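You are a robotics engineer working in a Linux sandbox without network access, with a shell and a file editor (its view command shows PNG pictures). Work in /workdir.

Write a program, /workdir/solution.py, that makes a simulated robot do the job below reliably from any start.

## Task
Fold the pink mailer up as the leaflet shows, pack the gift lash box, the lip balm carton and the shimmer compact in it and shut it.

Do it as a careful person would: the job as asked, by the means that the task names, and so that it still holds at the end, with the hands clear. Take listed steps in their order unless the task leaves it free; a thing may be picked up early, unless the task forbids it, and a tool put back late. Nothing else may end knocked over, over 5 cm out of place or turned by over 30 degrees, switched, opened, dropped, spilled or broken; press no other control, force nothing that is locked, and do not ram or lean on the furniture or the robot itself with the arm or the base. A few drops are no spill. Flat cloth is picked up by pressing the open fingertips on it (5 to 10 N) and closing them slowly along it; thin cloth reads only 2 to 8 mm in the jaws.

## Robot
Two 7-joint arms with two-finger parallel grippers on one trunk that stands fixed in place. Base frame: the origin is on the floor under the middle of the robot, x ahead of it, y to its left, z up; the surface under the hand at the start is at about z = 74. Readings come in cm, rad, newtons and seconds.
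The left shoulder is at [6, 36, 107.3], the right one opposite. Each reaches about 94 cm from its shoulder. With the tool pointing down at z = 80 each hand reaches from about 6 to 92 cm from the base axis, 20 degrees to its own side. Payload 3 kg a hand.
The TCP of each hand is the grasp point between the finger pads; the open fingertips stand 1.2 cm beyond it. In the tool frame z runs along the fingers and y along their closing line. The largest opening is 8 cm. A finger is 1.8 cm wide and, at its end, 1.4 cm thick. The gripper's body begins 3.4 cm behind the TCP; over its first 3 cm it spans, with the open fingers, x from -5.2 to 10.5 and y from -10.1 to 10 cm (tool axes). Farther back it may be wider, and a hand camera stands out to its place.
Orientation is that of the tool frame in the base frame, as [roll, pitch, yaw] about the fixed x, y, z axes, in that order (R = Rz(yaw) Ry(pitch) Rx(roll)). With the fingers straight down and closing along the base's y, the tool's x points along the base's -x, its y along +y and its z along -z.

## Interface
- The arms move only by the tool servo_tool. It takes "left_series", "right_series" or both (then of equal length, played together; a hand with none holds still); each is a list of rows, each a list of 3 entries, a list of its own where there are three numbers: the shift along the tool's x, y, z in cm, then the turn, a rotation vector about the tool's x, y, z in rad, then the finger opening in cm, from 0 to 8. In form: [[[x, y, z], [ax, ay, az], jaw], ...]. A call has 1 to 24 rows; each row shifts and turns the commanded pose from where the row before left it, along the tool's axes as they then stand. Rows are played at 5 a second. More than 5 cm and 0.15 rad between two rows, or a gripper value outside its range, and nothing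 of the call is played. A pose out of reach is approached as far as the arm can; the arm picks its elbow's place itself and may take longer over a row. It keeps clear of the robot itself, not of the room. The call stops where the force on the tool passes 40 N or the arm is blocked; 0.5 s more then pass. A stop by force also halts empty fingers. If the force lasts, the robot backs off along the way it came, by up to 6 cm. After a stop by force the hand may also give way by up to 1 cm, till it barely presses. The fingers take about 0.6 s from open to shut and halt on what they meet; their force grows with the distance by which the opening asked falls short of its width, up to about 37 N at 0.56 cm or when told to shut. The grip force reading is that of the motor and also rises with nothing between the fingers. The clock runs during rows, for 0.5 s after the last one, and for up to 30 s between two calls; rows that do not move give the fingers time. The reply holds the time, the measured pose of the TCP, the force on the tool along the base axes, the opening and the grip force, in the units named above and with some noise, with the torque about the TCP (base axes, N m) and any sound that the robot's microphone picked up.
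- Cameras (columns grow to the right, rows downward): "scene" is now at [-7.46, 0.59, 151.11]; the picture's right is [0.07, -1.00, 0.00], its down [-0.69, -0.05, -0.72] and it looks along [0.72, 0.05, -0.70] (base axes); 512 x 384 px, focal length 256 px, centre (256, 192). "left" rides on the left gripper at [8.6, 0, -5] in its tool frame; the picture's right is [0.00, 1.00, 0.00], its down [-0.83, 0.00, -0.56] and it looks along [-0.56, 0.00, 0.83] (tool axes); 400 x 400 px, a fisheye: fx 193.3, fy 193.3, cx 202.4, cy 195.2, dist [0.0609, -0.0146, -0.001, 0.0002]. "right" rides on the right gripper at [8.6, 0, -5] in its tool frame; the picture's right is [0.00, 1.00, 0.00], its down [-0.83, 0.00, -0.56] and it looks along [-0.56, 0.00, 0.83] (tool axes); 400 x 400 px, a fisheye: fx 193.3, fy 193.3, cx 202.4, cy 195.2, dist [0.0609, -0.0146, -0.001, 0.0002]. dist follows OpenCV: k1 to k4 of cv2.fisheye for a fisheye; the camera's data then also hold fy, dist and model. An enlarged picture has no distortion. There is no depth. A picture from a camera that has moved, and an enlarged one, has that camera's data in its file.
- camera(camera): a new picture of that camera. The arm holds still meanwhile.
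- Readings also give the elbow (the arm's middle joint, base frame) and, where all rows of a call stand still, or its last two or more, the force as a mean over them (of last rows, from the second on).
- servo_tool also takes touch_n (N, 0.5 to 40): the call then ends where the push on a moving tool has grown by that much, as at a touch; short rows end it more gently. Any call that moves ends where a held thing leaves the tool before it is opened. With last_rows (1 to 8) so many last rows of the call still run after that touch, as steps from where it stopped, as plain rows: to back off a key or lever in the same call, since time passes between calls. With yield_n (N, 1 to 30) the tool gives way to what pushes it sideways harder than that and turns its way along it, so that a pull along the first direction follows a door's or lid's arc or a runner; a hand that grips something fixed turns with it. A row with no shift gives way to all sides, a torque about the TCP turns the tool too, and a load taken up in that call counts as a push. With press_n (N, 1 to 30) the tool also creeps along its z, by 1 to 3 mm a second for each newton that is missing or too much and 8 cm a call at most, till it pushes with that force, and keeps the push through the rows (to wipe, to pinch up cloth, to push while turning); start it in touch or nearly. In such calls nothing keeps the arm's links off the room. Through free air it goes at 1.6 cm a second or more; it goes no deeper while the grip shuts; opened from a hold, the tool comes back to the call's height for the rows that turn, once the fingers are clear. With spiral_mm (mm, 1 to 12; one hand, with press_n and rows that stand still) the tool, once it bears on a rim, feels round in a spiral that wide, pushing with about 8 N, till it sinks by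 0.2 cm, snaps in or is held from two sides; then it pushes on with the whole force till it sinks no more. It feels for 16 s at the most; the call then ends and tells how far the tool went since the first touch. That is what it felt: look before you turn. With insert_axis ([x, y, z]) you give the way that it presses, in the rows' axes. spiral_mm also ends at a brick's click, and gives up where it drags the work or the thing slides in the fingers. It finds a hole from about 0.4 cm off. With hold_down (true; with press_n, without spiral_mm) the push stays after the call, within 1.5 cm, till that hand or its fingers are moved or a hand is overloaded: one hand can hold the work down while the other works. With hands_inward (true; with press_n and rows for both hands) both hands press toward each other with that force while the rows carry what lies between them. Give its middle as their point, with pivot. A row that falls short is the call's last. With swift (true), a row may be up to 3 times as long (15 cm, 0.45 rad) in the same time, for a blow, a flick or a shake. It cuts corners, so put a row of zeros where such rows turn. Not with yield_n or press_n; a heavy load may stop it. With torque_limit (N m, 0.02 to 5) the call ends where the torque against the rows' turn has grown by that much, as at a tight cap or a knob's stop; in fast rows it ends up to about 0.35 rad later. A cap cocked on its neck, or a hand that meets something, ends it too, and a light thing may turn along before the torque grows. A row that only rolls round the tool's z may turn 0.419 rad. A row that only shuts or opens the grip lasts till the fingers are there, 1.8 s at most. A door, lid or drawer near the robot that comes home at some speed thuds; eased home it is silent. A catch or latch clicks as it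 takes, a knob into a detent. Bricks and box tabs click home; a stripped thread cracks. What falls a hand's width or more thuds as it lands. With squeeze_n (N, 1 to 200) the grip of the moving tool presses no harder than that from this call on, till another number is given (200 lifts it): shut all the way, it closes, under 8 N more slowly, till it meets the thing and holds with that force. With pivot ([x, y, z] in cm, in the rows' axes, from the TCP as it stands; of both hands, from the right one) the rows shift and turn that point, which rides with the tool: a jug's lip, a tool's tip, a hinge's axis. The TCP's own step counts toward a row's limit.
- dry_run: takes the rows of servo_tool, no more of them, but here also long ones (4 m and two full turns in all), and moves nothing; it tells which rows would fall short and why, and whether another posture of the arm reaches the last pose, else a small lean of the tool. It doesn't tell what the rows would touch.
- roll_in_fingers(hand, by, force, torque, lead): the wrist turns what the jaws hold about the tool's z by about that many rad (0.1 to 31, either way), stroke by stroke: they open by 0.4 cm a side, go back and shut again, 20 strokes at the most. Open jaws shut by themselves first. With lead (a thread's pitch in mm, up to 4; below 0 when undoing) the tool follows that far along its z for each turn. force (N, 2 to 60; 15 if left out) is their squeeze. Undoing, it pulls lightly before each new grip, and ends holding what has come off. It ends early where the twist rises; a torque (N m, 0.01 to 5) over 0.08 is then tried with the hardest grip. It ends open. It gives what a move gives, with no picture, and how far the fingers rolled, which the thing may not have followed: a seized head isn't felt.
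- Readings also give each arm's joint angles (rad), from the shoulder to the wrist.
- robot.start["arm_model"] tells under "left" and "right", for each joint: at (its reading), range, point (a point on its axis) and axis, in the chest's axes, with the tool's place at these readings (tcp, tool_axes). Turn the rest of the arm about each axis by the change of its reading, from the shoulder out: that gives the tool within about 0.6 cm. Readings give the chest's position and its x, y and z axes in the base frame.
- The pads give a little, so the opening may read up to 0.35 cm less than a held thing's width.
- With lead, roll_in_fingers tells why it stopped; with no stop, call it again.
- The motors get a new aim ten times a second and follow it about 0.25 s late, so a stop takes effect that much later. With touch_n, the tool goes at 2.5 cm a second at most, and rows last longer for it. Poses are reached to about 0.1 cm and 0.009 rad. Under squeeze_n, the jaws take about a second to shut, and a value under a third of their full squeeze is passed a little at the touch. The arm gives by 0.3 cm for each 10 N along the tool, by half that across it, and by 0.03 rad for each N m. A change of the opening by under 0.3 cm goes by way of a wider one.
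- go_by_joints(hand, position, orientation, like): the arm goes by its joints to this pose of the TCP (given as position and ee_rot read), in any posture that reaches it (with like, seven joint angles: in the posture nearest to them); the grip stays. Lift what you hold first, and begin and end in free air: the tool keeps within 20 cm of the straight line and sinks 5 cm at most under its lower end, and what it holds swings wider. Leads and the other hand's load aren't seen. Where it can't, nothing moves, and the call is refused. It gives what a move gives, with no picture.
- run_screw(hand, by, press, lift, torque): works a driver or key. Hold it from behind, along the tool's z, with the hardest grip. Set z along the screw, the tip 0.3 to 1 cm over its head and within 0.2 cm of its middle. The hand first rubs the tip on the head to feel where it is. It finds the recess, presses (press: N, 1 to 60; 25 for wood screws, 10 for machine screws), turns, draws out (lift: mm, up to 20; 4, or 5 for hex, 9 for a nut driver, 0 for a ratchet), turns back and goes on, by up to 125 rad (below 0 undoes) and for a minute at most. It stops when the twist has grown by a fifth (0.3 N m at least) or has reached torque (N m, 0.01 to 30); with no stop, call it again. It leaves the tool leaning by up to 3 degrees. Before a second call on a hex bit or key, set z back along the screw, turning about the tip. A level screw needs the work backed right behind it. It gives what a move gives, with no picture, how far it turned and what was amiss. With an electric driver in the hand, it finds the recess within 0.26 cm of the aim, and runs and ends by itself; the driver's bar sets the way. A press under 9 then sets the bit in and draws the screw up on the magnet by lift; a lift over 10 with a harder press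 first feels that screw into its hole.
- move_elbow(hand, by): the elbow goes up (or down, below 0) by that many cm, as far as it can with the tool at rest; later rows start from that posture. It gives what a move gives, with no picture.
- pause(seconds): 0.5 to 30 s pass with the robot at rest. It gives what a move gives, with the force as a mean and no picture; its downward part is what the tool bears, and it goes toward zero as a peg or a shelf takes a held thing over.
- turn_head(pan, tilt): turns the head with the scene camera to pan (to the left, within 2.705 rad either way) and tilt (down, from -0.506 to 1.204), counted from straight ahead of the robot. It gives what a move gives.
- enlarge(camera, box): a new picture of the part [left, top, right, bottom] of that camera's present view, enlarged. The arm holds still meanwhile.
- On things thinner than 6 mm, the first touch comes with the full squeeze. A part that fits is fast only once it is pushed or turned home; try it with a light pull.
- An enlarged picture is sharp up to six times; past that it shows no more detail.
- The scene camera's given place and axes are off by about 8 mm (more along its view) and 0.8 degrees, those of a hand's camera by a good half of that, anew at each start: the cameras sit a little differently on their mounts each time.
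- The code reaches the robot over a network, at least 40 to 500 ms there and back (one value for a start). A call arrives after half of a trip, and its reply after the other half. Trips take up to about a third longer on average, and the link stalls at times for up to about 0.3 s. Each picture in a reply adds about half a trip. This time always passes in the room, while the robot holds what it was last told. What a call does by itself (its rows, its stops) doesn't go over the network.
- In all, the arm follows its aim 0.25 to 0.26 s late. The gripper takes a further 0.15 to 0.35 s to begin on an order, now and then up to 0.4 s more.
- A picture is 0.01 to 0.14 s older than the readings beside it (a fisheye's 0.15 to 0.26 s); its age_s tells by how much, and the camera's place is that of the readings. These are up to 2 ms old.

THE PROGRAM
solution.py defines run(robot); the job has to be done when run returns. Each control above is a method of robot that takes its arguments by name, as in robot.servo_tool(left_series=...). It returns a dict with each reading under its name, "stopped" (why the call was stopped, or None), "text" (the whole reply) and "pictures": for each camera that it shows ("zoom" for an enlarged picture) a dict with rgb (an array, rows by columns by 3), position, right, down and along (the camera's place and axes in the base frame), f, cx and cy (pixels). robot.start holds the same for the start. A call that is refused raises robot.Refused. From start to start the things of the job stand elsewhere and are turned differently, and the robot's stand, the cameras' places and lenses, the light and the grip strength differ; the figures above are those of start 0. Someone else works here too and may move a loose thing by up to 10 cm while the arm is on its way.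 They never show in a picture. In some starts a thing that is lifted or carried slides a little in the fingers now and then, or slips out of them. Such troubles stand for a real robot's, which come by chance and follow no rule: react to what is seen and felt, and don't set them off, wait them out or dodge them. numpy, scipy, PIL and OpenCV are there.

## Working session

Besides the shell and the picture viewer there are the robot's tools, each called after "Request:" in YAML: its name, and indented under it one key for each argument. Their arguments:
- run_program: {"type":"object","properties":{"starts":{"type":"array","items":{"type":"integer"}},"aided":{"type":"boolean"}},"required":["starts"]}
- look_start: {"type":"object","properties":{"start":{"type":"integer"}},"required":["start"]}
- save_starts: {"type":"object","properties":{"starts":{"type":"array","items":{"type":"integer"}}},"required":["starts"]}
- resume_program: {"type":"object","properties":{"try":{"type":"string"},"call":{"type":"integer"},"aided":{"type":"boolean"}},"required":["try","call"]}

Start 0 reads:
time_s: 0.0
left_position: [44.09, 26.52, 101.38]
left_ee_rot: [3.141, 0.0, 3.142]
left_contact_force: [-0.3, 0.1, 0.8]
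left_ft_torque: [-0.02, 0.0, -0.02]
left_width: 8.01
left_finger_force: 0.0
left_joint angles: [0.122, -0.403, 0.122, 2.644, 0.061, 0.897, 0.195]
left_elbow: [1.24, 35.81, 139.53]
right_position: [66.93, -13.29, 100.74]
right_ee_rot: [3.142, 0.001, -3.141]
right_contact_force: [1.1, -0.1, 0.0]
right_ft_torque: [0.0, 0.0, -0.02]
right_width: 7.99
right_finger_force: 0.1
right_joint angles: [0.288, 0.367, 0.077, 1.74, -0.031, 1.037, 0.377]
right_elbow: [23.95, -30.02, 134.08]
chest position: [0.0, 0.01, 107.28]
chest axes: [[1.0, 0.0, 0.0], [0.0, 1.0, 0.0], [0.0, 0.0, 1.0]]
head pan, tilt: [0.065, 0.768]
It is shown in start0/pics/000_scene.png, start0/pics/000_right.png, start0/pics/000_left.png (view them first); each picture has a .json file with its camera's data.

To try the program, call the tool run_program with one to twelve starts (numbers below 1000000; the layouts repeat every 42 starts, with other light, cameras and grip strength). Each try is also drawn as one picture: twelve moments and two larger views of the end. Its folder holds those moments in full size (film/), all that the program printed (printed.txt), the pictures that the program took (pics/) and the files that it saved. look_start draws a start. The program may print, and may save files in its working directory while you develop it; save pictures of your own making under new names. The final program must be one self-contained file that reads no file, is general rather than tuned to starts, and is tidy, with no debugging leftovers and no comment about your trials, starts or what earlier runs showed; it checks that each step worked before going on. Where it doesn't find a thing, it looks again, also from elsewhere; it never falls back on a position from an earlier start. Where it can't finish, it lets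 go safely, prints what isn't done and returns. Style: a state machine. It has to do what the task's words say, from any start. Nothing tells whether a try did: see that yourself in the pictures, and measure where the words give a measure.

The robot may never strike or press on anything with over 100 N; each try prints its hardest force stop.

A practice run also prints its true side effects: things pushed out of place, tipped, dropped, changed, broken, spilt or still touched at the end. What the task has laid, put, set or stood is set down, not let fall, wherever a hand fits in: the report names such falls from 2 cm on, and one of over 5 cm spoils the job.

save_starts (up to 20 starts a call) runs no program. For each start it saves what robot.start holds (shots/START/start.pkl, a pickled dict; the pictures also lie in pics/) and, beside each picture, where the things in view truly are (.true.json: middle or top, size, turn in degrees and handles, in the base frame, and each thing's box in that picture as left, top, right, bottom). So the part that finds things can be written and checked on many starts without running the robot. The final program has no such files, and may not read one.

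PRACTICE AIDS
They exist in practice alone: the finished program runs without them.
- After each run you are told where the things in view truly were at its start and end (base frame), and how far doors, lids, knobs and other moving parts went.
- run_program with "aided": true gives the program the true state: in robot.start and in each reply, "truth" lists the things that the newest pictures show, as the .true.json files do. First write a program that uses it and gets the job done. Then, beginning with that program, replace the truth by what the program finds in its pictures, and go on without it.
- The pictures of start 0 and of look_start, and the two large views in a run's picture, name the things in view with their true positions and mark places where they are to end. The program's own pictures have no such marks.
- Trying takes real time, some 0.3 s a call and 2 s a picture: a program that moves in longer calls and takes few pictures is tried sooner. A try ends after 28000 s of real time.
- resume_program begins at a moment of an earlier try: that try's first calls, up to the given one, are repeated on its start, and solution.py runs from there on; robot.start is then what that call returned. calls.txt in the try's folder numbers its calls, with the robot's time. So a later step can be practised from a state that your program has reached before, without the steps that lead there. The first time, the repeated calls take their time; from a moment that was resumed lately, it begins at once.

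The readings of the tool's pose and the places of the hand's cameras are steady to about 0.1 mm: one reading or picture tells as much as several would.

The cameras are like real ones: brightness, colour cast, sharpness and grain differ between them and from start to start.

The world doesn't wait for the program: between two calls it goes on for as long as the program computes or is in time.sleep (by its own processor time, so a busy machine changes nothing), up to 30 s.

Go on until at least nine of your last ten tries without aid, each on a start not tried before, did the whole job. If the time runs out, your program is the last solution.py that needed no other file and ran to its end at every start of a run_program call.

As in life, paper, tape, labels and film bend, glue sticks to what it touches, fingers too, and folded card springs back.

```bash
cd /workdir; ls -laR . | head -50; cat start0/pics/*.json; nproc; free -g; python3 -c "import cv2, scipy, numpy; print(cv2.__version__, scipy.__version__, numpy.__version__)"; pip list 2>/dev/null
```

```text
.:
total 16
drwxr-xr-x  4 agent agent 4096 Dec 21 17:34 .
drwxr-xr-x 22 root  root  4096 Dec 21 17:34 ..
drwxr-xr-x  2 agent agent 4096 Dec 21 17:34 pics
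drwxr-xr-x  3 agent agent 4096 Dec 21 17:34 start0

./pics:
total 8
drwxr-xr-x 2 agent agent 4096 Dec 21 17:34 .
drwxr-xr-x 4 agent agent 4096 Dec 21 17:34 ..

./start0:
total 12
drwxr-xr-x 3 agent agent 4096 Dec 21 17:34 .
drwxr-xr-x 4 agent agent 4096 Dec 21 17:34 ..
drwxr-xr-x 2 agent agent 4096 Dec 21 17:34 pics

./start0/pics:
total 708
drwxr-xr-x 2 agent agent   4096 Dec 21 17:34 .
drwxr-xr-x 3 agent agent   4096 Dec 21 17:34 ..
-rw-r--r-- 1 agent agent    271 Jan  1  1970 000_left.json
-rw-r--r-- 1 agent agent 211054 Jan  1  1970 000_left.png
-rw-r--r-- 1 agent agent    272 Jan  1  1970 000_right.json
-rw-r--r-- 1 agent agent 203954 Jan  1  1970 000_right.png
-rw-r--r-- 1 agent agent    195 Jan  1  1970 000_scene.json
-rw-r--r-- 1 agent agent 286347 Jan  1  1970 000_scene.png
{"position": [35.47, 26.55, 106.44], "right": [-0.0004, 1.0, -0.0008], "down": [0.8268, 0.0008, 0.5626], "along": [0.5626, -0.0004, -0.8268], "f": 193.3, "cx": 202.4, "cy": 195.2, "fy": 193.3, "dist": [0.0609, -0.0146, -0.001, 0.0002], "model": "fisheye", "age_s": 0.235}{"position": [58.39, -13.18, 105.73], "right": [-0.0003, 1.0, -0.0007], "down": [0.8267, 0.0007, 0.5626], "along": [0.5626, -0.0005, -0.8267], "f": 193.3, "cx": 202.4, "cy": 195.2, "fy": 193.3, "dist": [0.0609, -0.0146, -0.001, 0.0002], "model": "fisheye", "age_s": 0.222}{"position": [-7.46, 0.59, 151.11], "right": [0.0653, -0.9979, 0.0], "down": [-0.6936, -0.0454, -0.7189], "along": [0.7174, 0.0469, -0.6951], "f": 256.1, "cx": 256.0, "cy": 192.0, "age_s": 0.055}2
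               total        used        free      shared  buff/cache   available
Mem:               3           0           3           0           0           3
Swap:              0           0           0
4.12.0 1.16.1 2.3.5
```

View /workdir/start0/pics/000_scene.png

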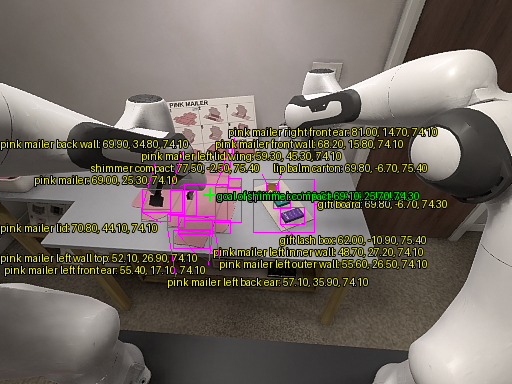

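View /workdir/start0/pics/000_right.png

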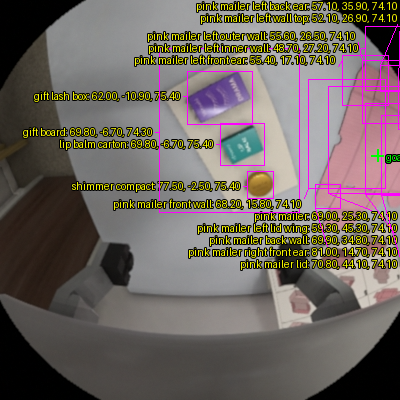

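View /workdir/start0/pics/000_left.png

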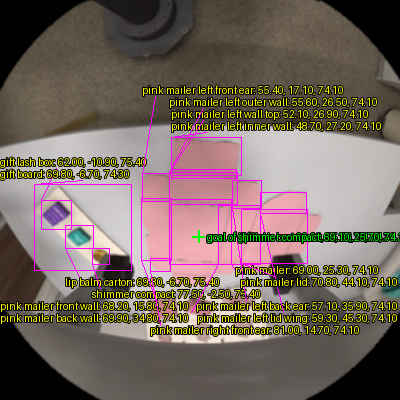

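Request:
save_starts:
  starts: [0,1,2,3,4,5,6,7,8,9,10,11,12,13,14,15,16,17,18,19]

```text
shots/0: start.pkl, pics/000_scene.true.json, pics/000_right.true.json, pics/000_left.true.json
shots/1: start.pkl, pics/000_scene.true.json, pics/000_right.true.json, pics/000_left.true.json
shots/2: start.pkl, pics/000_scene.true.json, pics/000_right.true.json, pics/000_left.true.json
shots/3: start.pkl, pics/000_scene.true.json, pics/000_right.true.json, pics/000_left.true.json
shots/4: start.pkl, pics/000_scene.true.json, pics/000_right.true.json, pics/000_left.true.json
shots/5: start.pkl, pics/000_scene.true.json, pics/000_right.true.json, pics/000_left.true.json
shots/6: start.pkl, pics/000_scene.true.json, pics/000_right.true.json, pics/000_left.true.json
shots/7: start.pkl, pics/000_scene.true.json, pics/000_right.true.json, pics/000_left.true.json
shots/8: start.pkl, pics/000_scene.true.json, pics/000_right.true.json, pics/000_left.true.json
shots/9: start.pkl, pics/000_scene.true.json, pics/000_right.true.json, pics/000_left.true.json
shots/10: start.pkl, pics/000_scene.true.json, pics/000_right.true.json, pics/000_left.true.json
shots/11: start.pkl, pics/000_scene.true.json, pics/000_right.true.json, pics/000_left.true.json
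shots/12: start.pkl, pics/000_scene.true.json, pics/000_right.true.json, pics/000_left.true.json
shots/13: start.pkl, pics/000_scene.true.json, pics/000_right.true.json, pics/000_left.true.json
shots/14: start.pkl, pics/000_scene.true.json, pics/000_right.true.json, pics/000_left.true.json
shots/15: start.pkl, pics/000_scene.true.json, pics/000_right.true.json, pics/000_left.true.json
shots/16: start.pkl, pics/000_scene.true.json, pics/000_right.true.json, pics/000_left.true.json
shots/17: start.pkl, pics/000_scene.true.json, pics/000_right.true.json, pics/000_left.true.json
shots/18: start.pkl, pics/000_scene.true.json, pics/000_right.true.json, pics/000_left.true.json
shots/19: start.pkl, pics/000_scene.true.json, pics/000_right.true.json, pics/000_left.true.json
```

```bash
cd /workdir; ls shots/0 shots/0/pics; python3 -c "
import json,pickle
for c in ['scene','left','right']:
    print(c)
    d=json.load(open(f'shots/0/pics/000_{c}.true.json'))
    for t in (d if isinstance(d,list) else d.items()): print(t)
s=pickle.load(open('shots/0/start.pkl','rb'))
for k,v in s.items():
    if k!='pictures': print(k,v)
"
```

```text
shots/0:
pics
start.pkl

shots/0/pics:
000_left.json
000_left.png
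000_left.true.json
000_right.json
000_right.png
000_right.true.json
000_scene.json
000_scene.png
000_scene.true.json
scene
('time_s', 0.0)
('things', [{'name': 'pink mailer', 'centre': [69.0, 25.3, 74.1], 'size': [20.6, 12.8, 0.3], 'yaw': -5.0, 'tilt': 0, 'foot_top_z': [74.0, 74.3], 'box': [184, 184, 227, 220]}, {'name': 'gift lash box', 'centre': [62.0, -10.9, 75.4], 'size': [4.5, 8.5, 1.6], 'yaw': -152.0, 'tilt': 0, 'foot_top_z': [74.6, 76.2], 'box': [280, 207, 304, 224]}, {'name': 'pink mailer inside', 'top': [69.1, 25.7, 74.3], 'size': [16.2, 10.1], 'yaw': -5.0}, {'name': 'lip balm carton', 'centre': [69.8, -6.7, 75.4], 'size': [4.5, 6.0, 1.6], 'yaw': -152.0, 'tilt': 0, 'foot_top_z': [74.6, 76.2], 'box': [273, 195, 290, 208]}, {'name': 'shimmer compact', 'centre': [77.5, -2.5, 75.4], 'size': [5.0, 5.0, 1.6], 'yaw': 118.0, 'tilt': 0, 'foot_top_z': [74.6, 76.2], 'box': [266, 183, 278, 193]}, {'name': 'gift board', 'centre': [69.8, -6.7, 74.3], 'size': [15.0, 27.0, 0.6], 'yaw': 118.0, 'tilt': 0, 'foot_top_z': [74.0, 74.6], 'box': [253, 179, 314, 232]}, {'name': 'pink mailer left inner wall', 'centre': [48.7, 27.2, 74.1], 'handles': [[46.4, 27.4, 74.1]], 'moves': 'turns', 'axis': [0.09, 1.0, 0.0], 'pivot': [51.8, 26.9, 74.1], 'now': 0.0, 'shut_open': [90.0, 0.0], 'box': [173, 230, 209, 248]}, {'name': 'pink mailer left wall top', 'centre': [52.1, 26.9, 74.1], 'moves': 'turns', 'axis': [0.09, 1.0, 0.0], 'pivot': [52.5, 26.8, 74.1], 'now': 0.0, 'shut_open': [90.0, 0.0], 'box': [178, 229, 210, 234]}, {'name': 'pink mailer left outer wall', 'centre': [55.6, 26.5, 74.1], 'moves': 'turns', 'axis': [0.09, 1.0, 0.0], 'pivot': [58.8, 26.2, 74.1], 'now': 0.0, 'shut_open': [90.0, 0.0], 'box': [178, 216, 215, 233]}, {'name': 'pink mailer left front ear', 'centre': [55.4, 17.1, 74.1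], 'handles': [[53.1, 17.7, 74.1]], 'moves': 'turns', 'axis': [0.09, 1.0, 0.0], 'pivot': [58.2, 16.6, 74.1], 'now': -0.0, 'shut_open': [90.0, 0.0], 'box': [212, 220, 230, 233]}, {'name': 'pink mailer left back ear', 'centre': [57.1, 35.9, 74.1], 'handles': [[54.8, 35.7, 74.1]], 'moves': 'turns', 'axis': [0.09, 1.0, 0.0], 'pivot': [60.0, 35.8, 74.1], 'now': 0.0, 'shut_open': [90.0, 0.0], 'box': [167, 214, 184, 227]}, {'name': 'pink mailer left lid wing', 'centre': [59.3, 45.3, 74.1], 'handles': [[57.2, 46.9, 74.1]], 'moves': 'turns', 'axis': [0.09, 1.0, 0.0], 'pivot': [61.6, 44.8, 74.1], 'now': 0.0, 'shut_open': [90.0, 0.0], 'box': [141, 209, 170, 221]}, {'name': 'pink mailer front wall', 'centre': [68.2, 15.8, 74.1], 'moves': 'turns', 'axis': [-1.0, 0.09, 0.0], 'pivot': [68.4, 18.9, 74.1], 'now': 0.0, 'shut_open': [90.0, 0.0], 'box': [215, 187, 241, 222]}, {'name': 'pink mailer back wall', 'centre': [69.9, 34.8, 74.1], 'moves': 'turns', 'axis': [1.0, -0.09, 0.0], 'pivot': [69.6, 31.7, 74.1], 'now': -0.0, 'shut_open': [90.0, 0.0], 'box': [170, 190, 196, 215]}, {'name': 'pink mailer right front ear', 'centre': [81.0, 14.7, 74.1], 'handles': [[83.3, 14.9, 74.1]], 'moves': 'turns', 'axis': [-0.09, -1.0, 0.0], 'pivot': [78.1, 14.8, 74.1], 'now': -0.0, 'shut_open': [90.0, 0.0], 'box': [228, 178, 241, 188]}, {'name': 'pink mailer lid', 'centre': [70.8, 44.1, 74.1], 'moves': 'turns', 'axis': [1.0, -0.09, 0.0], 'pivot': [70.2, 37.9, 74.1], 'now': 0.0, 'shut_open': [90.0, 0.0], 'box': [142, 189, 182, 212]}])
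left
('time_s', 0.0)
('things', [{'name': 'pink mailer', 'centre': [69.0, 25.3, 74.1], 'size': [20.6, 12.8, 0.3], 'yaw': -5.0, 'tilt': 0, 'foot_top_z': [74.0, 74.3], 'box': [169, 199, 231, 264]}, {'name': 'gift lash box', 'centre': [62.0, -10.9, 75.4], 'size': [4.5, 8.5, 1.6], 'yaw': -152.0, 'tilt': 0, 'foot_top_z': [74.6, 76.2], 'box': [41, 200, 71, 229]}, {'name': 'pink mailer inside', 'top': [69.1, 25.7, 74.3], 'size': [16.2, 10.1], 'yaw': -5.0}, {'name': 'lip balm carton', 'centre': [69.8, -6.7, 75.4], 'size': [4.5, 6.0, 1.6], 'yaw': -152.0, 'tilt': 0, 'foot_top_z': [74.6, 76.2], 'box': [65, 225, 93, 248]}, {'name': 'shimmer compact', 'centre': [77.5, -2.5, 75.4], 'size': [5.0, 5.0, 1.6], 'yaw': 118.0, 'tilt': 0, 'foot_top_z': [74.6, 76.2], 'box': [92, 248, 109, 264]}, {'name': 'gift board', 'centre': [69.8, -6.7, 74.3], 'size': [15.0, 27.0, 0.6], 'yaw': 118.0, 'tilt': 0, 'foot_top_z': [74.0, 74.6], 'box': [34, 184, 131, 270]}, {'name': 'pink mailer left inner wall', 'centre': [48.7, 27.2, 74.1], 'handles': [[46.4, 27.4, 74.1]], 'moves': 'turns', 'axis': [0.09, 1.0, 0.0], 'pivot': [51.8, 26.9, 74.1], 'now': 0.0, 'shut_open': [90.0, 0.0], 'box': [171, 137, 241, 175]}, {'name': 'pink mailer left wall top', 'centre': [52.1, 26.9, 74.1], 'moves': 'turns', 'axis': [0.09, 1.0, 0.0], 'pivot': [52.5, 26.8, 74.1], 'now': 0.0, 'shut_open': [90.0, 0.0], 'box': [171, 169, 236, 178]}, {'name': 'pink mailer left outer wall', 'centre': [55.6, 26.5, 74.1], 'moves': 'turns', 'axis': [0.09, 1.0, 0.0], 'pivot': [58.8, 26.2, 74.1], 'now': 0.0, 'shut_open': [90.0, 0.0], 'box': [169, 172, 237, 204]}, {'name': 'pink mailer left front ear', 'centre': [55.4, 17.1, 74.1], 'handles': [[53.1, 17.7, 74.1]], 'moves': 'turns', 'axis': [0.09, 1.0, 0.0], 'pivot': [58.2, 16.6, 74.1], 'now': -0.0, 'shut_open':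 [90.0, 0.0], 'box': [142, 173, 169, 201]}, {'name': 'pink mailer left back ear', 'centre': [57.1, 35.9, 74.1], 'handles': [[54.8, 35.7, 74.1]], 'moves': 'turns', 'axis': [0.09, 1.0, 0.0], 'pivot': [60.0, 35.8, 74.1], 'now': 0.0, 'shut_open': [90.0, 0.0], 'box': [232, 180, 261, 208]}, {'name': 'pink mailer left lid wing', 'centre': [59.3, 45.3, 74.1], 'handles': [[57.2, 46.9, 74.1]], 'moves': 'turns', 'axis': [0.09, 1.0, 0.0], 'pivot': [61.6, 44.8, 74.1], 'now': 0.0, 'shut_open': [90.0, 0.0], 'box': [260, 192, 306, 213]}, {'name': 'pink mailer front wall', 'centre': [68.2, 15.8, 74.1], 'moves': 'turns', 'axis': [-1.0, 0.09, 0.0], 'pivot': [68.4, 18.9, 74.1], 'now': 0.0, 'shut_open': [90.0, 0.0], 'box': [141, 198, 171, 260]}, {'name': 'pink mailer back wall', 'centre': [69.9, 34.8, 74.1], 'moves': 'turns', 'axis': [1.0, -0.09, 0.0], 'pivot': [69.6, 31.7, 74.1], 'now': -0.0, 'shut_open': [90.0, 0.0], 'box': [218, 205, 260, 264]}, {'name': 'pink mailer right front ear', 'centre': [81.0, 14.7, 74.1], 'handles': [[83.3, 14.9, 74.1]], 'moves': 'turns', 'axis': [-0.09, -1.0, 0.0], 'pivot': [78.1, 14.8, 74.1], 'now': -0.0, 'shut_open': [90.0, 0.0], 'box': [150, 258, 170, 271]}, {'name': 'pink mailer lid', 'centre': [70.8, 44.1, 74.1], 'moves': 'turns', 'axis': [1.0, -0.09, 0.0], 'pivot': [70.2, 37.9, 74.1], 'now': 0.0, 'shut_open': [90.0, 0.0], 'box': [241, 209, 307, 263]}])
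right
('time_s', 0.0)
('things', [{'name': 'pink mailer', 'centre': [69.0, 25.3, 74.1], 'size': [20.6, 12.8, 0.3], 'yaw': -5.0, 'tilt': 0, 'foot_top_z': [74.0, 74.3], 'box': [328, 86, 415, 193]}, {'name': 'gift lash box', 'centre': [62.0, -10.9, 75.4], 'size': [4.5, 8.5, 1.6], 'yaw': -152.0, 'tilt': 0, 'foot_top_z': [74.6, 76.2], 'box': [187, 71, 252, 124]}, {'name': 'pink mailer inside', 'top': [69.1, 25.7, 74.3], 'size': [16.2, 10.1], 'yaw': -5.0}, {'name': 'lip balm carton', 'centre': [69.8, -6.7, 75.4], 'size': [4.5, 6.0, 1.6], 'yaw': -152.0, 'tilt': 0, 'foot_top_z': [74.6, 76.2], 'box': [220, 123, 264, 165]}, {'name': 'shimmer compact', 'centre': [77.5, -2.5, 75.4], 'size': [5.0, 5.0, 1.6], 'yaw': 118.0, 'tilt': 0, 'foot_top_z': [74.6, 76.2], 'box': [247, 171, 273, 198]}, {'name': 'gift board', 'centre': [69.8, -6.7, 74.3], 'size': [15.0, 27.0, 0.6], 'yaw': 118.0, 'tilt': 0, 'foot_top_z': [74.0, 74.6], 'box': [159, 48, 299, 212]}, {'name': 'pink mailer left inner wall', 'centre': [48.7, 27.2, 74.1], 'handles': [[46.4, 27.4, 74.1]], 'moves': 'turns', 'axis': [0.09, 1.0, 0.0], 'pivot': [51.8, 26.9, 74.1], 'now': 0.0, 'shut_open': [90.0, 0.0], 'box': [365, 26, 417, 90]}, {'name': 'pink mailer left wall top', 'centre': [52.1, 26.9, 74.1], 'moves': 'turns', 'axis': [0.09, 1.0, 0.0], 'pivot': [52.5, 26.8, 74.1], 'now': 0.0, 'shut_open': [90.0, 0.0], 'box': [380, 65, 415, 91]}, {'name': 'pink mailer left outer wall', 'centre': [55.6, 26.5, 74.1], 'moves': 'turns', 'axis': [0.09, 1.0, 0.0], 'pivot': [58.8, 26.2, 74.1], 'now': 0.0, 'shut_open': [90.0, 0.0], 'box': [362, 60, 422, 123]}, {'name': 'pink mailer left front ear', 'centre': [55.4, 17.1, 74.1], 'handles': [[53.1, 17.7, 74.1]], 'moves': 'turns', 'axis': [0.09, 1.0, 0.0], 'pivot': [58.2, 16.6, 74.1], 'now': -0.0, 'shut_open':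 [90.0, 0.0], 'box': [342, 55, 388, 105]}, {'name': 'pink mailer left back ear', 'centre': [57.1, 35.9, 74.1], 'handles': [[54.8, 35.7, 74.1]], 'moves': 'turns', 'axis': [0.09, 1.0, 0.0], 'pivot': [60.0, 35.8, 74.1], 'now': 0.0, 'shut_open': [90.0, 0.0], 'box': [398, 86, 427, 129]}, {'name': 'pink mailer left lid wing', 'centre': [59.3, 45.3, 74.1], 'handles': [[57.2, 46.9, 74.1]], 'moves': 'turns', 'axis': [0.09, 1.0, 0.0], 'pivot': [61.6, 44.8, 74.1], 'now': 0.0, 'shut_open': [90.0, 0.0], 'box': [414, 112, 428, 135]}, {'name': 'pink mailer front wall', 'centre': [68.2, 15.8, 74.1], 'moves': 'turns', 'axis': [-1.0, 0.09, 0.0], 'pivot': [68.4, 18.9, 74.1], 'now': 0.0, 'shut_open': [90.0, 0.0], 'box': [308, 79, 385, 188]}, {'name': 'pink mailer back wall', 'centre': [69.9, 34.8, 74.1], 'moves': 'turns', 'axis': [1.0, -0.09, 0.0], 'pivot': [69.6, 31.7, 74.1], 'now': -0.0, 'shut_open': [90.0, 0.0], 'box': [365, 103, 425, 194]}, {'name': 'pink mailer right front ear', 'centre': [81.0, 14.7, 74.1], 'handles': [[83.3, 14.9, 74.1]], 'moves': 'turns', 'axis': [-0.09, -1.0, 0.0], 'pivot': [78.1, 14.8, 74.1], 'now': -0.0, 'shut_open': [90.0, 0.0], 'box': [315, 184, 340, 208]}, {'name': 'pink mailer lid', 'centre': [70.8, 44.1, 74.1], 'moves': 'turns', 'axis': [1.0, -0.09, 0.0], 'pivot': [70.2, 37.9, 74.1], 'now': 0.0, 'shut_open': [90.0, 0.0], 'box': [381, 115, 433, 195]}])
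stopped None
text time_s: 0.0
left_position: [44.09, 26.52, 101.38]
left_ee_rot: [3.141, 0.0, 3.142]
left_contact_force: [-0.3, 0.1, 0.8]
left_ft_torque: [-0.02, 0.0, -0.02]
left_width: 8.01
left_finger_force: 0.0
left_joint angles: [0.122, -0.403, 0.122, 2.644, 0.061, 0.897, 0.195]
left_elbow: [1.24, 35.81, 139.53]
right_position: [66.93, -13.29, 100.74]
right_ee_rot: [3.142, 0.001, -3.141]
right_contact_force: [1.1, -0.1, 0.0]
right_ft_torque: [0.0, 0.0, -0.02]
right_width: 7.99
right_finger_force: 0.1
right_joint angles: [0.288, 0.367, 0.077, 1.74, -0.031, 1.037, 0.377]
right_elbow: [23.95, -30.02, 134.08]
chest position: [0.0, 0.01, 107.28]
chest axes: [[1.0, 0.0, 0.0], [0.0, 1.0, 0.0], [0.0, 0.0, 1.0]]
head pan, tilt: [0.065, 0.768]
time_s 0.0
left_position [44.09, 26.52, 101.38]
left_ee_rot [3.141, 0.0, 3.142]
left_contact_force [-0.3, 0.1, 0.8]
left_ft_torque [-0.02, 0.0, -0.02]
left_width 8.01
left_finger_force 0.0
left_joint angles [0.122, -0.403, 0.122, 2.644, 0.061, 0.897, 0.195]
left_elbow [1.24, 35.81, 139.53]
right_position [66.93, -13.29, 100.74]
right_ee_rot [3.142, 0.001, -3.141]
right_contact_force [1.1, -0.1, 0.0]
right_ft_torque [0.0, 0.0, -0.02]
right_width 7.99
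right_finger_force 0.1
right_joint angles [0.288, 0.367, 0.077, 1.74, -0.031, 1.037, 0.377]
right_elbow [23.95, -30.02, 134.08]
chest position [0.0, 0.01, 107.28]
chest axes [[1.0, 0.0, 0.0], [0.0, 1.0, 0.0], [0.0, 0.0, 1.0]]
head pan, tilt [0.065, 0.768]
arm_model {'left': {'at': [0.12147, -0.40247, 0.1227, 2.64452, 0.06126, 0.8978, 0.19635], 'range': [[-2.86234, 2.86234], [-1.72788, 1.72788], [-2.86234, 2.86234], [0.10472, 3.03687], [-2.86234, 2.86234], [-0.57596, 3.12414], [-3.64774, 2.07694]], 'point': [[6.0, 36.0, 0.0], [6.0, 36.0, 0.0], [-6.28, 37.5, 29.08], [1.07, 35.58, 32.28], [35.46, 28.23, 14.78], [35.46, 28.23, 14.78], [44.09, 26.52, 4.08]], 'axis': [[0.0, 0.0, -1.0], [0.1212, 0.9926, 0.0], [0.3887, -0.0475, -0.9201], [0.2321, 0.9715, 0.048], [-0.7669, 0.1525, 0.6234], [0.195, 0.9808, 0.0], [0.0001, 0.0, 1.0]], 'slides': [False, False, False, False, False, False, False], 'tcp': [44.09, 26.52, -5.92], 'tool_axes': [[-1.0, 0.0, 0.0001], [0.0, 1.0, 0.0], [-0.0001, 0.0, -1.0]]}, 'right': {'at': [0.28833, 0.36565, 0.07732, 1.73992, -0.03211, 1.03707, 0.37682], 'range': [[-2.86234, 2.86234], [-1.72788, 1.72788], [-2.86234, 2.86234], [0.10472, 3.03687], [-2.86234, 2.86234], [-0.57596, 3.12414], [-3.64774, 2.07694]], 'point': [[6.0, -36.0, 0.0], [6.0, -36.0, 0.0], [16.83, -32.79, 29.51], [24.02, -29.99, 26.57], [58.76, -16.53, 14.14], [58.76, -16.53, 14.14], [66.94, -13.29, 3.44]], 'axis': [[0.0, 0.0, 1.0], [-0.2843, 0.9587, 0.0], [0.3429, 0.1017, 0.9339], [-0.3526, 0.9354, 0.0276], [0.8006, 0.3168, -0.5087], [-0.368, 0.9298, -0.0001], [0.0001, 0.0, -1.0]], 'slides': [False, False, False, False, False, False, False], 'tcp': [66.94, -13.29, -6.56], 'tool_axes': [[-1.0, 0.0, -0.0001], [0.0, 1.0, 0.0], [0.0001, 0.0, -1.0]]}}
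```

Request:
save_starts:
  starts: [20,21,22,23,24,25,26,27,28,29]

```text
shots/20: start.pkl, pics/000_scene.true.json, pics/000_right.true.json, pics/000_left.true.json
shots/21: start.pkl, pics/000_scene.true.json, pics/000_right.true.json, pics/000_left.true.json
shots/22: start.pkl, pics/000_scene.true.json, pics/000_right.true.json, pics/000_left.true.json
shots/23: start.pkl, pics/000_scene.true.json, pics/000_right.true.json, pics/000_left.true.json
shots/24: start.pkl, pics/000_scene.true.json, pics/000_right.true.json, pics/000_left.true.json
shots/25: start.pkl, pics/000_scene.true.json, pics/000_right.true.json, pics/000_left.true.json
shots/26: start.pkl, pics/000_scene.true.json, pics/000_right.true.json, pics/000_left.true.json
shots/27: start.pkl, pics/000_scene.true.json, pics/000_right.true.json, pics/000_left.true.json
shots/28: start.pkl, pics/000_scene.true.json, pics/000_right.true.json, pics/000_left.true.json
shots/29: start.pkl, pics/000_scene.true.json, pics/000_right.true.json, pics/000_left.true.json
```

```bash
cd /workdir; cat > show_layouts.py <<'E'
import json,pickle
for s in range(30):
    T={}
    for c in ['scene','left','right']:
        for t in json.load(open(f'shots/{s}/pics/000_{c}.true.json'))['things']: T[t['name']]=t
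    st=pickle.load(open(f'shots/{s}/start.pkl','rb'))
    print(s, st['left_position'], st['right_position'], st['chest position'], st['head pan, tilt'])
    for n,t in T.items():
        if 'size' in t: print('    ',n,t.get('centre',t.get('top')),t['size'],t['yaw'])
E
python3 show_layouts.py | head -130
python3 -c "
from PIL import Image
W=Image.new('RGB',(512*3,384*3))
for i in range(9): W.paste(Image.open(f'shots/{i}/pics/000_scene.png'),(512*(i%3),384*(i//3)))
W.save('/tmp/m.png')"
```

```text
0 [44.09, 26.52, 101.38] [66.93, -13.29, 100.74] [0.0, 0.01, 107.28] [0.065, 0.768]
     pink mailer [69.0, 25.3, 74.1] [20.6, 12.8, 0.3] -5.0
     gift lash box [62.0, -10.9, 75.4] [4.5, 8.5, 1.6] -152.0
     pink mailer inside [69.1, 25.7, 74.3] [16.2, 10.1] -5.0
     lip balm carton [69.8, -6.7, 75.4] [4.5, 6.0, 1.6] -152.0
     shimmer compact [77.5, -2.5, 75.4] [5.0, 5.0, 1.6] 118.0
     gift board [69.8, -6.7, 74.3] [15.0, 27.0, 0.6] 118.0
1 [64.89, 23.53, 99.01] [60.01, -27.47, 104.76] [-0.0, 0.01, 107.31] [-0.014, 0.831]
     pink mailer [55.9, 10.0, 74.1] [20.6, 12.8, 0.3] -86.0
     gift lash box [69.8, -24.9, 75.4] [4.5, 8.5, 1.6] -7.0
     pink mailer inside [56.3, 10.0, 74.3] [16.2, 10.1] -86.0
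     lip balm carton [61.1, -23.9, 75.4] [4.5, 6.0, 1.6] -7.0
     shimmer compact [52.4, -22.8, 75.4] [5.0, 5.0, 1.6] -97.0
     gift board [61.1, -23.9, 74.3] [15.0, 27.0, 0.6] -97.0
2 [52.39, 20.57, 98.63] [64.78, -24.68, 104.66] [-0.01, 0.01, 107.3] [-0.052, 0.866]
     pink mailer [54.4, 25.4, 74.1] [20.6, 12.8, 0.3] -91.0
     gift lash box [56.0, -25.9, 75.4] [4.5, 8.5, 1.6] -152.0
     pink mailer inside [54.8, 25.4, 74.3] [16.2, 10.1] -91.0
     lip balm carton [63.7, -21.8, 75.4] [4.5, 6.0, 1.6] -152.0
     shimmer compact [71.5, -17.6, 75.4] [5.0, 5.0, 1.6] 118.0
     gift board [63.7, -21.8, 74.3] [15.0, 27.0, 0.6] 118.0
3 [60.18, 20.5, 101.88] [63.85, -28.12, 105.17] [0.0, 0.02, 107.27] [-0.002, 0.878]
     pink mailer [53.2, 16.0, 74.1] [20.6, 12.8, 0.3] -73.0
     gift lash box [63.6, -16.9, 75.4] [4.5, 8.5, 1.6] 71.0
     pink mailer inside [53.5, 16.1, 74.3] [16.2, 10.1] -73.0
     lip balm carton [60.6, -25.2, 75.4] [4.5, 6.0, 1.6] 71.0
     shimmer compact [57.7, -33.5, 75.4] [5.0, 5.0, 1.6] -19.0
     gift board [60.6, -25.2, 74.3] [15.0, 27.0, 0.6] -19.0
4 [51.73, 12.41, 108.12] [45.38, -26.5, 105.12] [0.0, -0.01, 107.3] [-0.047, 0.965]
     pink mailer [48.7, 5.0, 74.1] [20.6, 12.8, 0.3] -26.0
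     gift lash box [51.4, -21.5, 75.4] [4.5, 8.5, 1.6] 10.0
     pink mailer inside [48.9, 5.3, 74.3] [16.2, 10.1] -26.0
     lip balm carton [42.8, -23.0, 75.4] [4.5, 6.0, 1.6] 10.0
     shimmer compact [34.1, -24.6, 75.4] [5.0, 5.0, 1.6] -80.0
     gift board [42.8, -23.0, 74.3] [15.0, 27.0, 0.6] -80.0
5 [40.89, 3.39, 106.2] [41.0, -37.06, 103.55] [0.02, -0.01, 107.29] [-0.175, 0.935]
     pink mailer [44.5, 10.3, 74.1] [20.6, 12.8, 0.3] -59.0
     gift lash box [41.0, -32.3, 75.4] [4.5, 8.5, 1.6] 173.0
     pink mailer inside [44.8, 10.5, 74.3] [16.2, 10.1] -59.0
     lip balm carton [49.7, -33.3, 75.4] [4.5, 6.0, 1.6] 173.0
     shimmer compact [58.5, -34.4, 75.4] [5.0, 5.0, 1.6] 83.0
     gift board [49.7, -33.3, 74.3] [15.0, 27.0, 0.6] 83.0
6 [60.67, 30.82, 104.56] [60.59, -23.46, 106.93] [-0.0, 0.01, 107.3] [0.049, 0.824]
     pink mailer [60.2, 22.3, 74.1] [20.6, 12.8, 0.3] -53.0
     gift lash box [53.0, -12.8, 75.4] [4.5, 8.5, 1.6] -174.0
     pink mailer inside [60.5, 22.6, 74.3] [16.2, 10.1] -53.0
     lip balm carton [61.7, -11.8, 75.4] [4.5, 6.0, 1.6] -174.0
     shimmer compact [70.5, -10.9, 75.4] [5.0, 5.0, 1.6] 96.0
     gift board [61.7, -11.8, 74.3] [15.0, 27.0, 0.6] 96.0
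7 [47.87, 7.84, 97.34] [37.78, -36.68, 107.29] [-0.01, -0.01, 107.31] [-0.278, 0.918]
     pink mailer [51.7, 6.2, 74.1] [20.6, 12.8, 0.3] -105.0
     gift lash box [49.8, -43.5, 75.4] [4.5, 8.5, 1.6] -91.0
     pink mailer inside [52.0, 6.1, 74.3] [16.2, 10.1] -105.0
     lip balm carton [50.1, -34.7, 75.4] [4.5, 6.0, 1.6] -91.0
     shimmer compact [50.3, -25.9, 75.4] [5.0, 5.0, 1.6] 179.0
8 [62.79, 18.09, 100.8] [53.2, -27.84, 101.44] [-0.0, -0.0, 107.31] [-0.141, 0.864]
     pink mailer [55.5, 12.6, 74.1] [20.6, 12.8, 0.3] -14.0
     gift lash box [58.2, -21.1, 75.4] [4.5, 8.5, 1.6] 150.0
     pink mailer inside [55.6, 13.0, 74.3] [16.2, 10.1] -14.0
     lip balm carton [65.9, -25.5, 75.4] [4.5, 6.0, 1.6] 150.0
     shimmer compact [73.5, -29.8, 75.4] [5.0, 5.0, 1.6] 60.0
     gift board [65.9, -25.5, 74.3] [15.0, 27.0, 0.6] 60.0
9 [57.0, 3.79, 102.57] [50.8, -35.46, 98.01] [0.0, -0.0, 107.29] [-0.323, 0.925]
     pink mailer [59.0, -0.5, 74.1] [20.6, 12.8, 0.3] -11.0
     gift lash box [42.4, -34.1, 75.4] [4.5, 8.5, 1.6] -79.0
     pink mailer inside [59.1, -0.1, 74.3] [16.2, 10.1] -11.0
     lip balm carton [40.7, -25.5, 75.4] [4.5, 6.0, 1.6] -79.0
     shimmer compact [39.1, -16.8, 75.4] [5.0, 5.0, 1.6] -169.0
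     gift board [40.7, -25.5, 74.3] [15.0, 27.0, 0.6] -169.0
10 [49.66, 17.3, 108.16] [54.12, -39.53, 105.29] [-0.01, 0.0, 107.3] [0.009, 0.888]
     pink mailer [54.3, 11.5, 74.1] [20.6, 12.8, 0.3] -85.0
     gift lash box [49.9, -27.2, 75.4] [4.5, 8.5, 1.6] 165.0
     pink mailer inside [54.7, 11.5, 74.3] [16.2, 10.1] -85.0
     lip balm carton [58.3, -29.5, 75.4] [4.5, 6.0, 1.6] 165.0
     shimmer compact [66.8, -31.9, 75.4] [5.0, 5.0, 1.6] 75.0
     gift board [58.3, -29.5, 74.3] [15.0, 27.0, 0.6] 75.0
11 [64.29, 27.4, 101.85] [48.42, -21.61, 102.48] [-0.01, 0.0, 107.31] [0.113, 0.813]
     pink mailer [63.9, 20.6, 74.1] [20.6, 12.8, 0.3] -61.0
     gift lash box [67.1, -22.9, 75.4] [4.5, 8.5, 1.6] -180.0
     pink mailer inside [64.2, 20.8, 74.3] [16.2, 10.1] -61.0
     lip balm carton [75.9, -22.8, 75.4] [4.5, 6.0, 1.6] -180.0
     shimmer compact [84.7, -22.8, 75.4] [5.0, 5.0, 1.6] 90.0
12 [62.17, 29.38, 107.05] [53.36, -19.07, 105.89] [-0.02, -0.02, 107.29] [0.159, 0.918]
     pink mailer [53.1, 27.4, 74.1] [20.6, 12.8, 0.3] -149.0
     gift lash box [60.8, -14.3, 75.4] [4.5, 8.5, 1.6] 43.0
     pink mailer inside [53.3, 27.1, 74.3] [16.2, 10.1] -149.0
     lip balm carton [54.3, -20.2, 75.4] [4.5, 6.0, 1.6] 43.0
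     shimmer compact [47.9, -26.2, 75.4] [5.0, 5.0, 1.6] -47.0
     gift board [54.3, -20.2, 74.3] [15.0, 27.0, 0.6] -47.0
13 [58.04, 30.19, 105.28] [52.19, -13.56, 101.24] [-0.02, -0.0, 107.3] [0.01, 0.894]
     pink mailer [53.1, 19.5, 74.1] [20.6, 12.8, 0.3] 20.0
     gift lash box [46.9, -10.9, 75.4] [4.5, 8.5, 1.6] -165.0
     pink mailer inside [53.0, 19.9, 74.3] [16.2, 10.1] 20.0
     lip balm carton [55.4, -8.6, 75.4] [4.5, 6.0, 1.6] -165.0
     shimmer compact [63.9, -6.2, 75.4] [5.0, 5.0, 1.6] 105.0
     gift board [55.4, -8.6, 74.3] [15.0, 27.0, 0.6] 105.0
14 [52.83, 10.02, 97.34] [45.14, -34.51, 97.89] [0.01, -0.01, 107.29] [-0.068, 0.883]
     pink mailer [56.1, 9.9, 74.1] [20.6, 12.8, 0.3] -59.0
     gift lash box [60.4, -27.4, 75.4] [4.5, 8.5, 1.6] 75.0
     pink mailer inside [56.5, 10.1, 74.3] [16.2, 10.1] -59.0
     lip balm carton [58.2, -35.9, 75.4] [4.5, 6.0, 1.6] 75.0
     shimmer compact [55.9, -44.4, 75.4] [5.0, 5.0, 1.6] -15.0
     gift board [58.2, -35.9, 74.3] [15.0, 27.0, 0.6] -15.0
15 [58.08, 26.09, 98.42] [60.57, -30.31, 106.22] [-0.01, -0.01, 107.3] [-0.103, 0.869]
     pink mailer [51.5, 14.1, 74.1] [20.6, 12.8, 0.3] -82.0
     gift lash box [69.2, -13.7, 75.4] [4.5, 8.5, 1.6] 98.0
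     pink mailer inside [51.9, 14.2, 74.3] [16.2, 10.1] -82.0
     lip balm carton [70.4, -22.4, 75.4] [4.5, 6.0, 1.6] 98.0
     shimmer compact [71.6, -31.1, 75.4] [5.0, 5.0, 1.6] 8.0
16 [54.57, 11.37, 99.76] [58.28, -25.23, 101.64] [-0.01, 0.0, 107.29] [-0.099, 0.995]
     pink mailer [40.1, 17.3, 74.1] [20.6, 12.8, 0.3] -67.0
     gift lash box [50.5, -17.9, 75.4] [4.5, 8.5, 1.6] 64.0
     pink mailer inside [40.4, 17.4, 74.3] [16.2, 10.1] -67.0
     lip balm carton [46.7, -25.8, 75.4] [4.5, 6.0, 1.6] 64.0
     shimmer compact [42.9, -33.8, 75.4] [5.0, 5.0, 1.6] -26.0
     gift board [46.7, -25.8, 74.3] [15.0, 27.0, 0.6] -26.0
17 [58.72, 35.86, 102.28] [62.15, -23.74, 107.91] [-0.0, -0.01, 107.31] [0.145, 0.935]
     pink mailer [40.7, 29.0, 74.1] [20.6, 12.8, 0.3] -74.0
     gift lash box [48.7, -26.5, 75.4] [4.5, 8.5, 1.6] -125.0
     pink mailer inside [41.1, 29.1, 74.3] [16.2, 10.1] -74.0
     lip balm carton [53.7, -19.3, 75.4] [4.5, 6.0, 1.6] -125.0
     shimmer compact [58.6, -12.0, 75.4] [5.0, 5.0, 1.6] 145.0
     gift board [53.7, -19.3, 74.3] [15.0, 27.0, 0.6] 145.0
18 [63.25, 21.97, 104.7] [58.63, -33.96, 101.84] [-0.0, -0.01, 107.28] [-0.03, 0.843]
     pink mailer [49.2, 9.3, 74.1] [20.6, 12.8, 0.3] -86.0
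     gift lash box [71.4, -10.6, 75.4] [4.5, 8.5, 1.6] 91.0
     pink mailer inside [49.6, 9.4, 74.3] [16.2, 10.1] -86.0
     lip balm carton [71.6, -19.4, 75.4] [4.5, 6.0, 1.6] 91.0
     shimmer compact [71.8, -28.2, 75.4] [5.0, 5.0, 1.6] 1.0
     gift board [71.6, -19.4, 74.3] [15.0, 27.0, 0.6] 1.0
```

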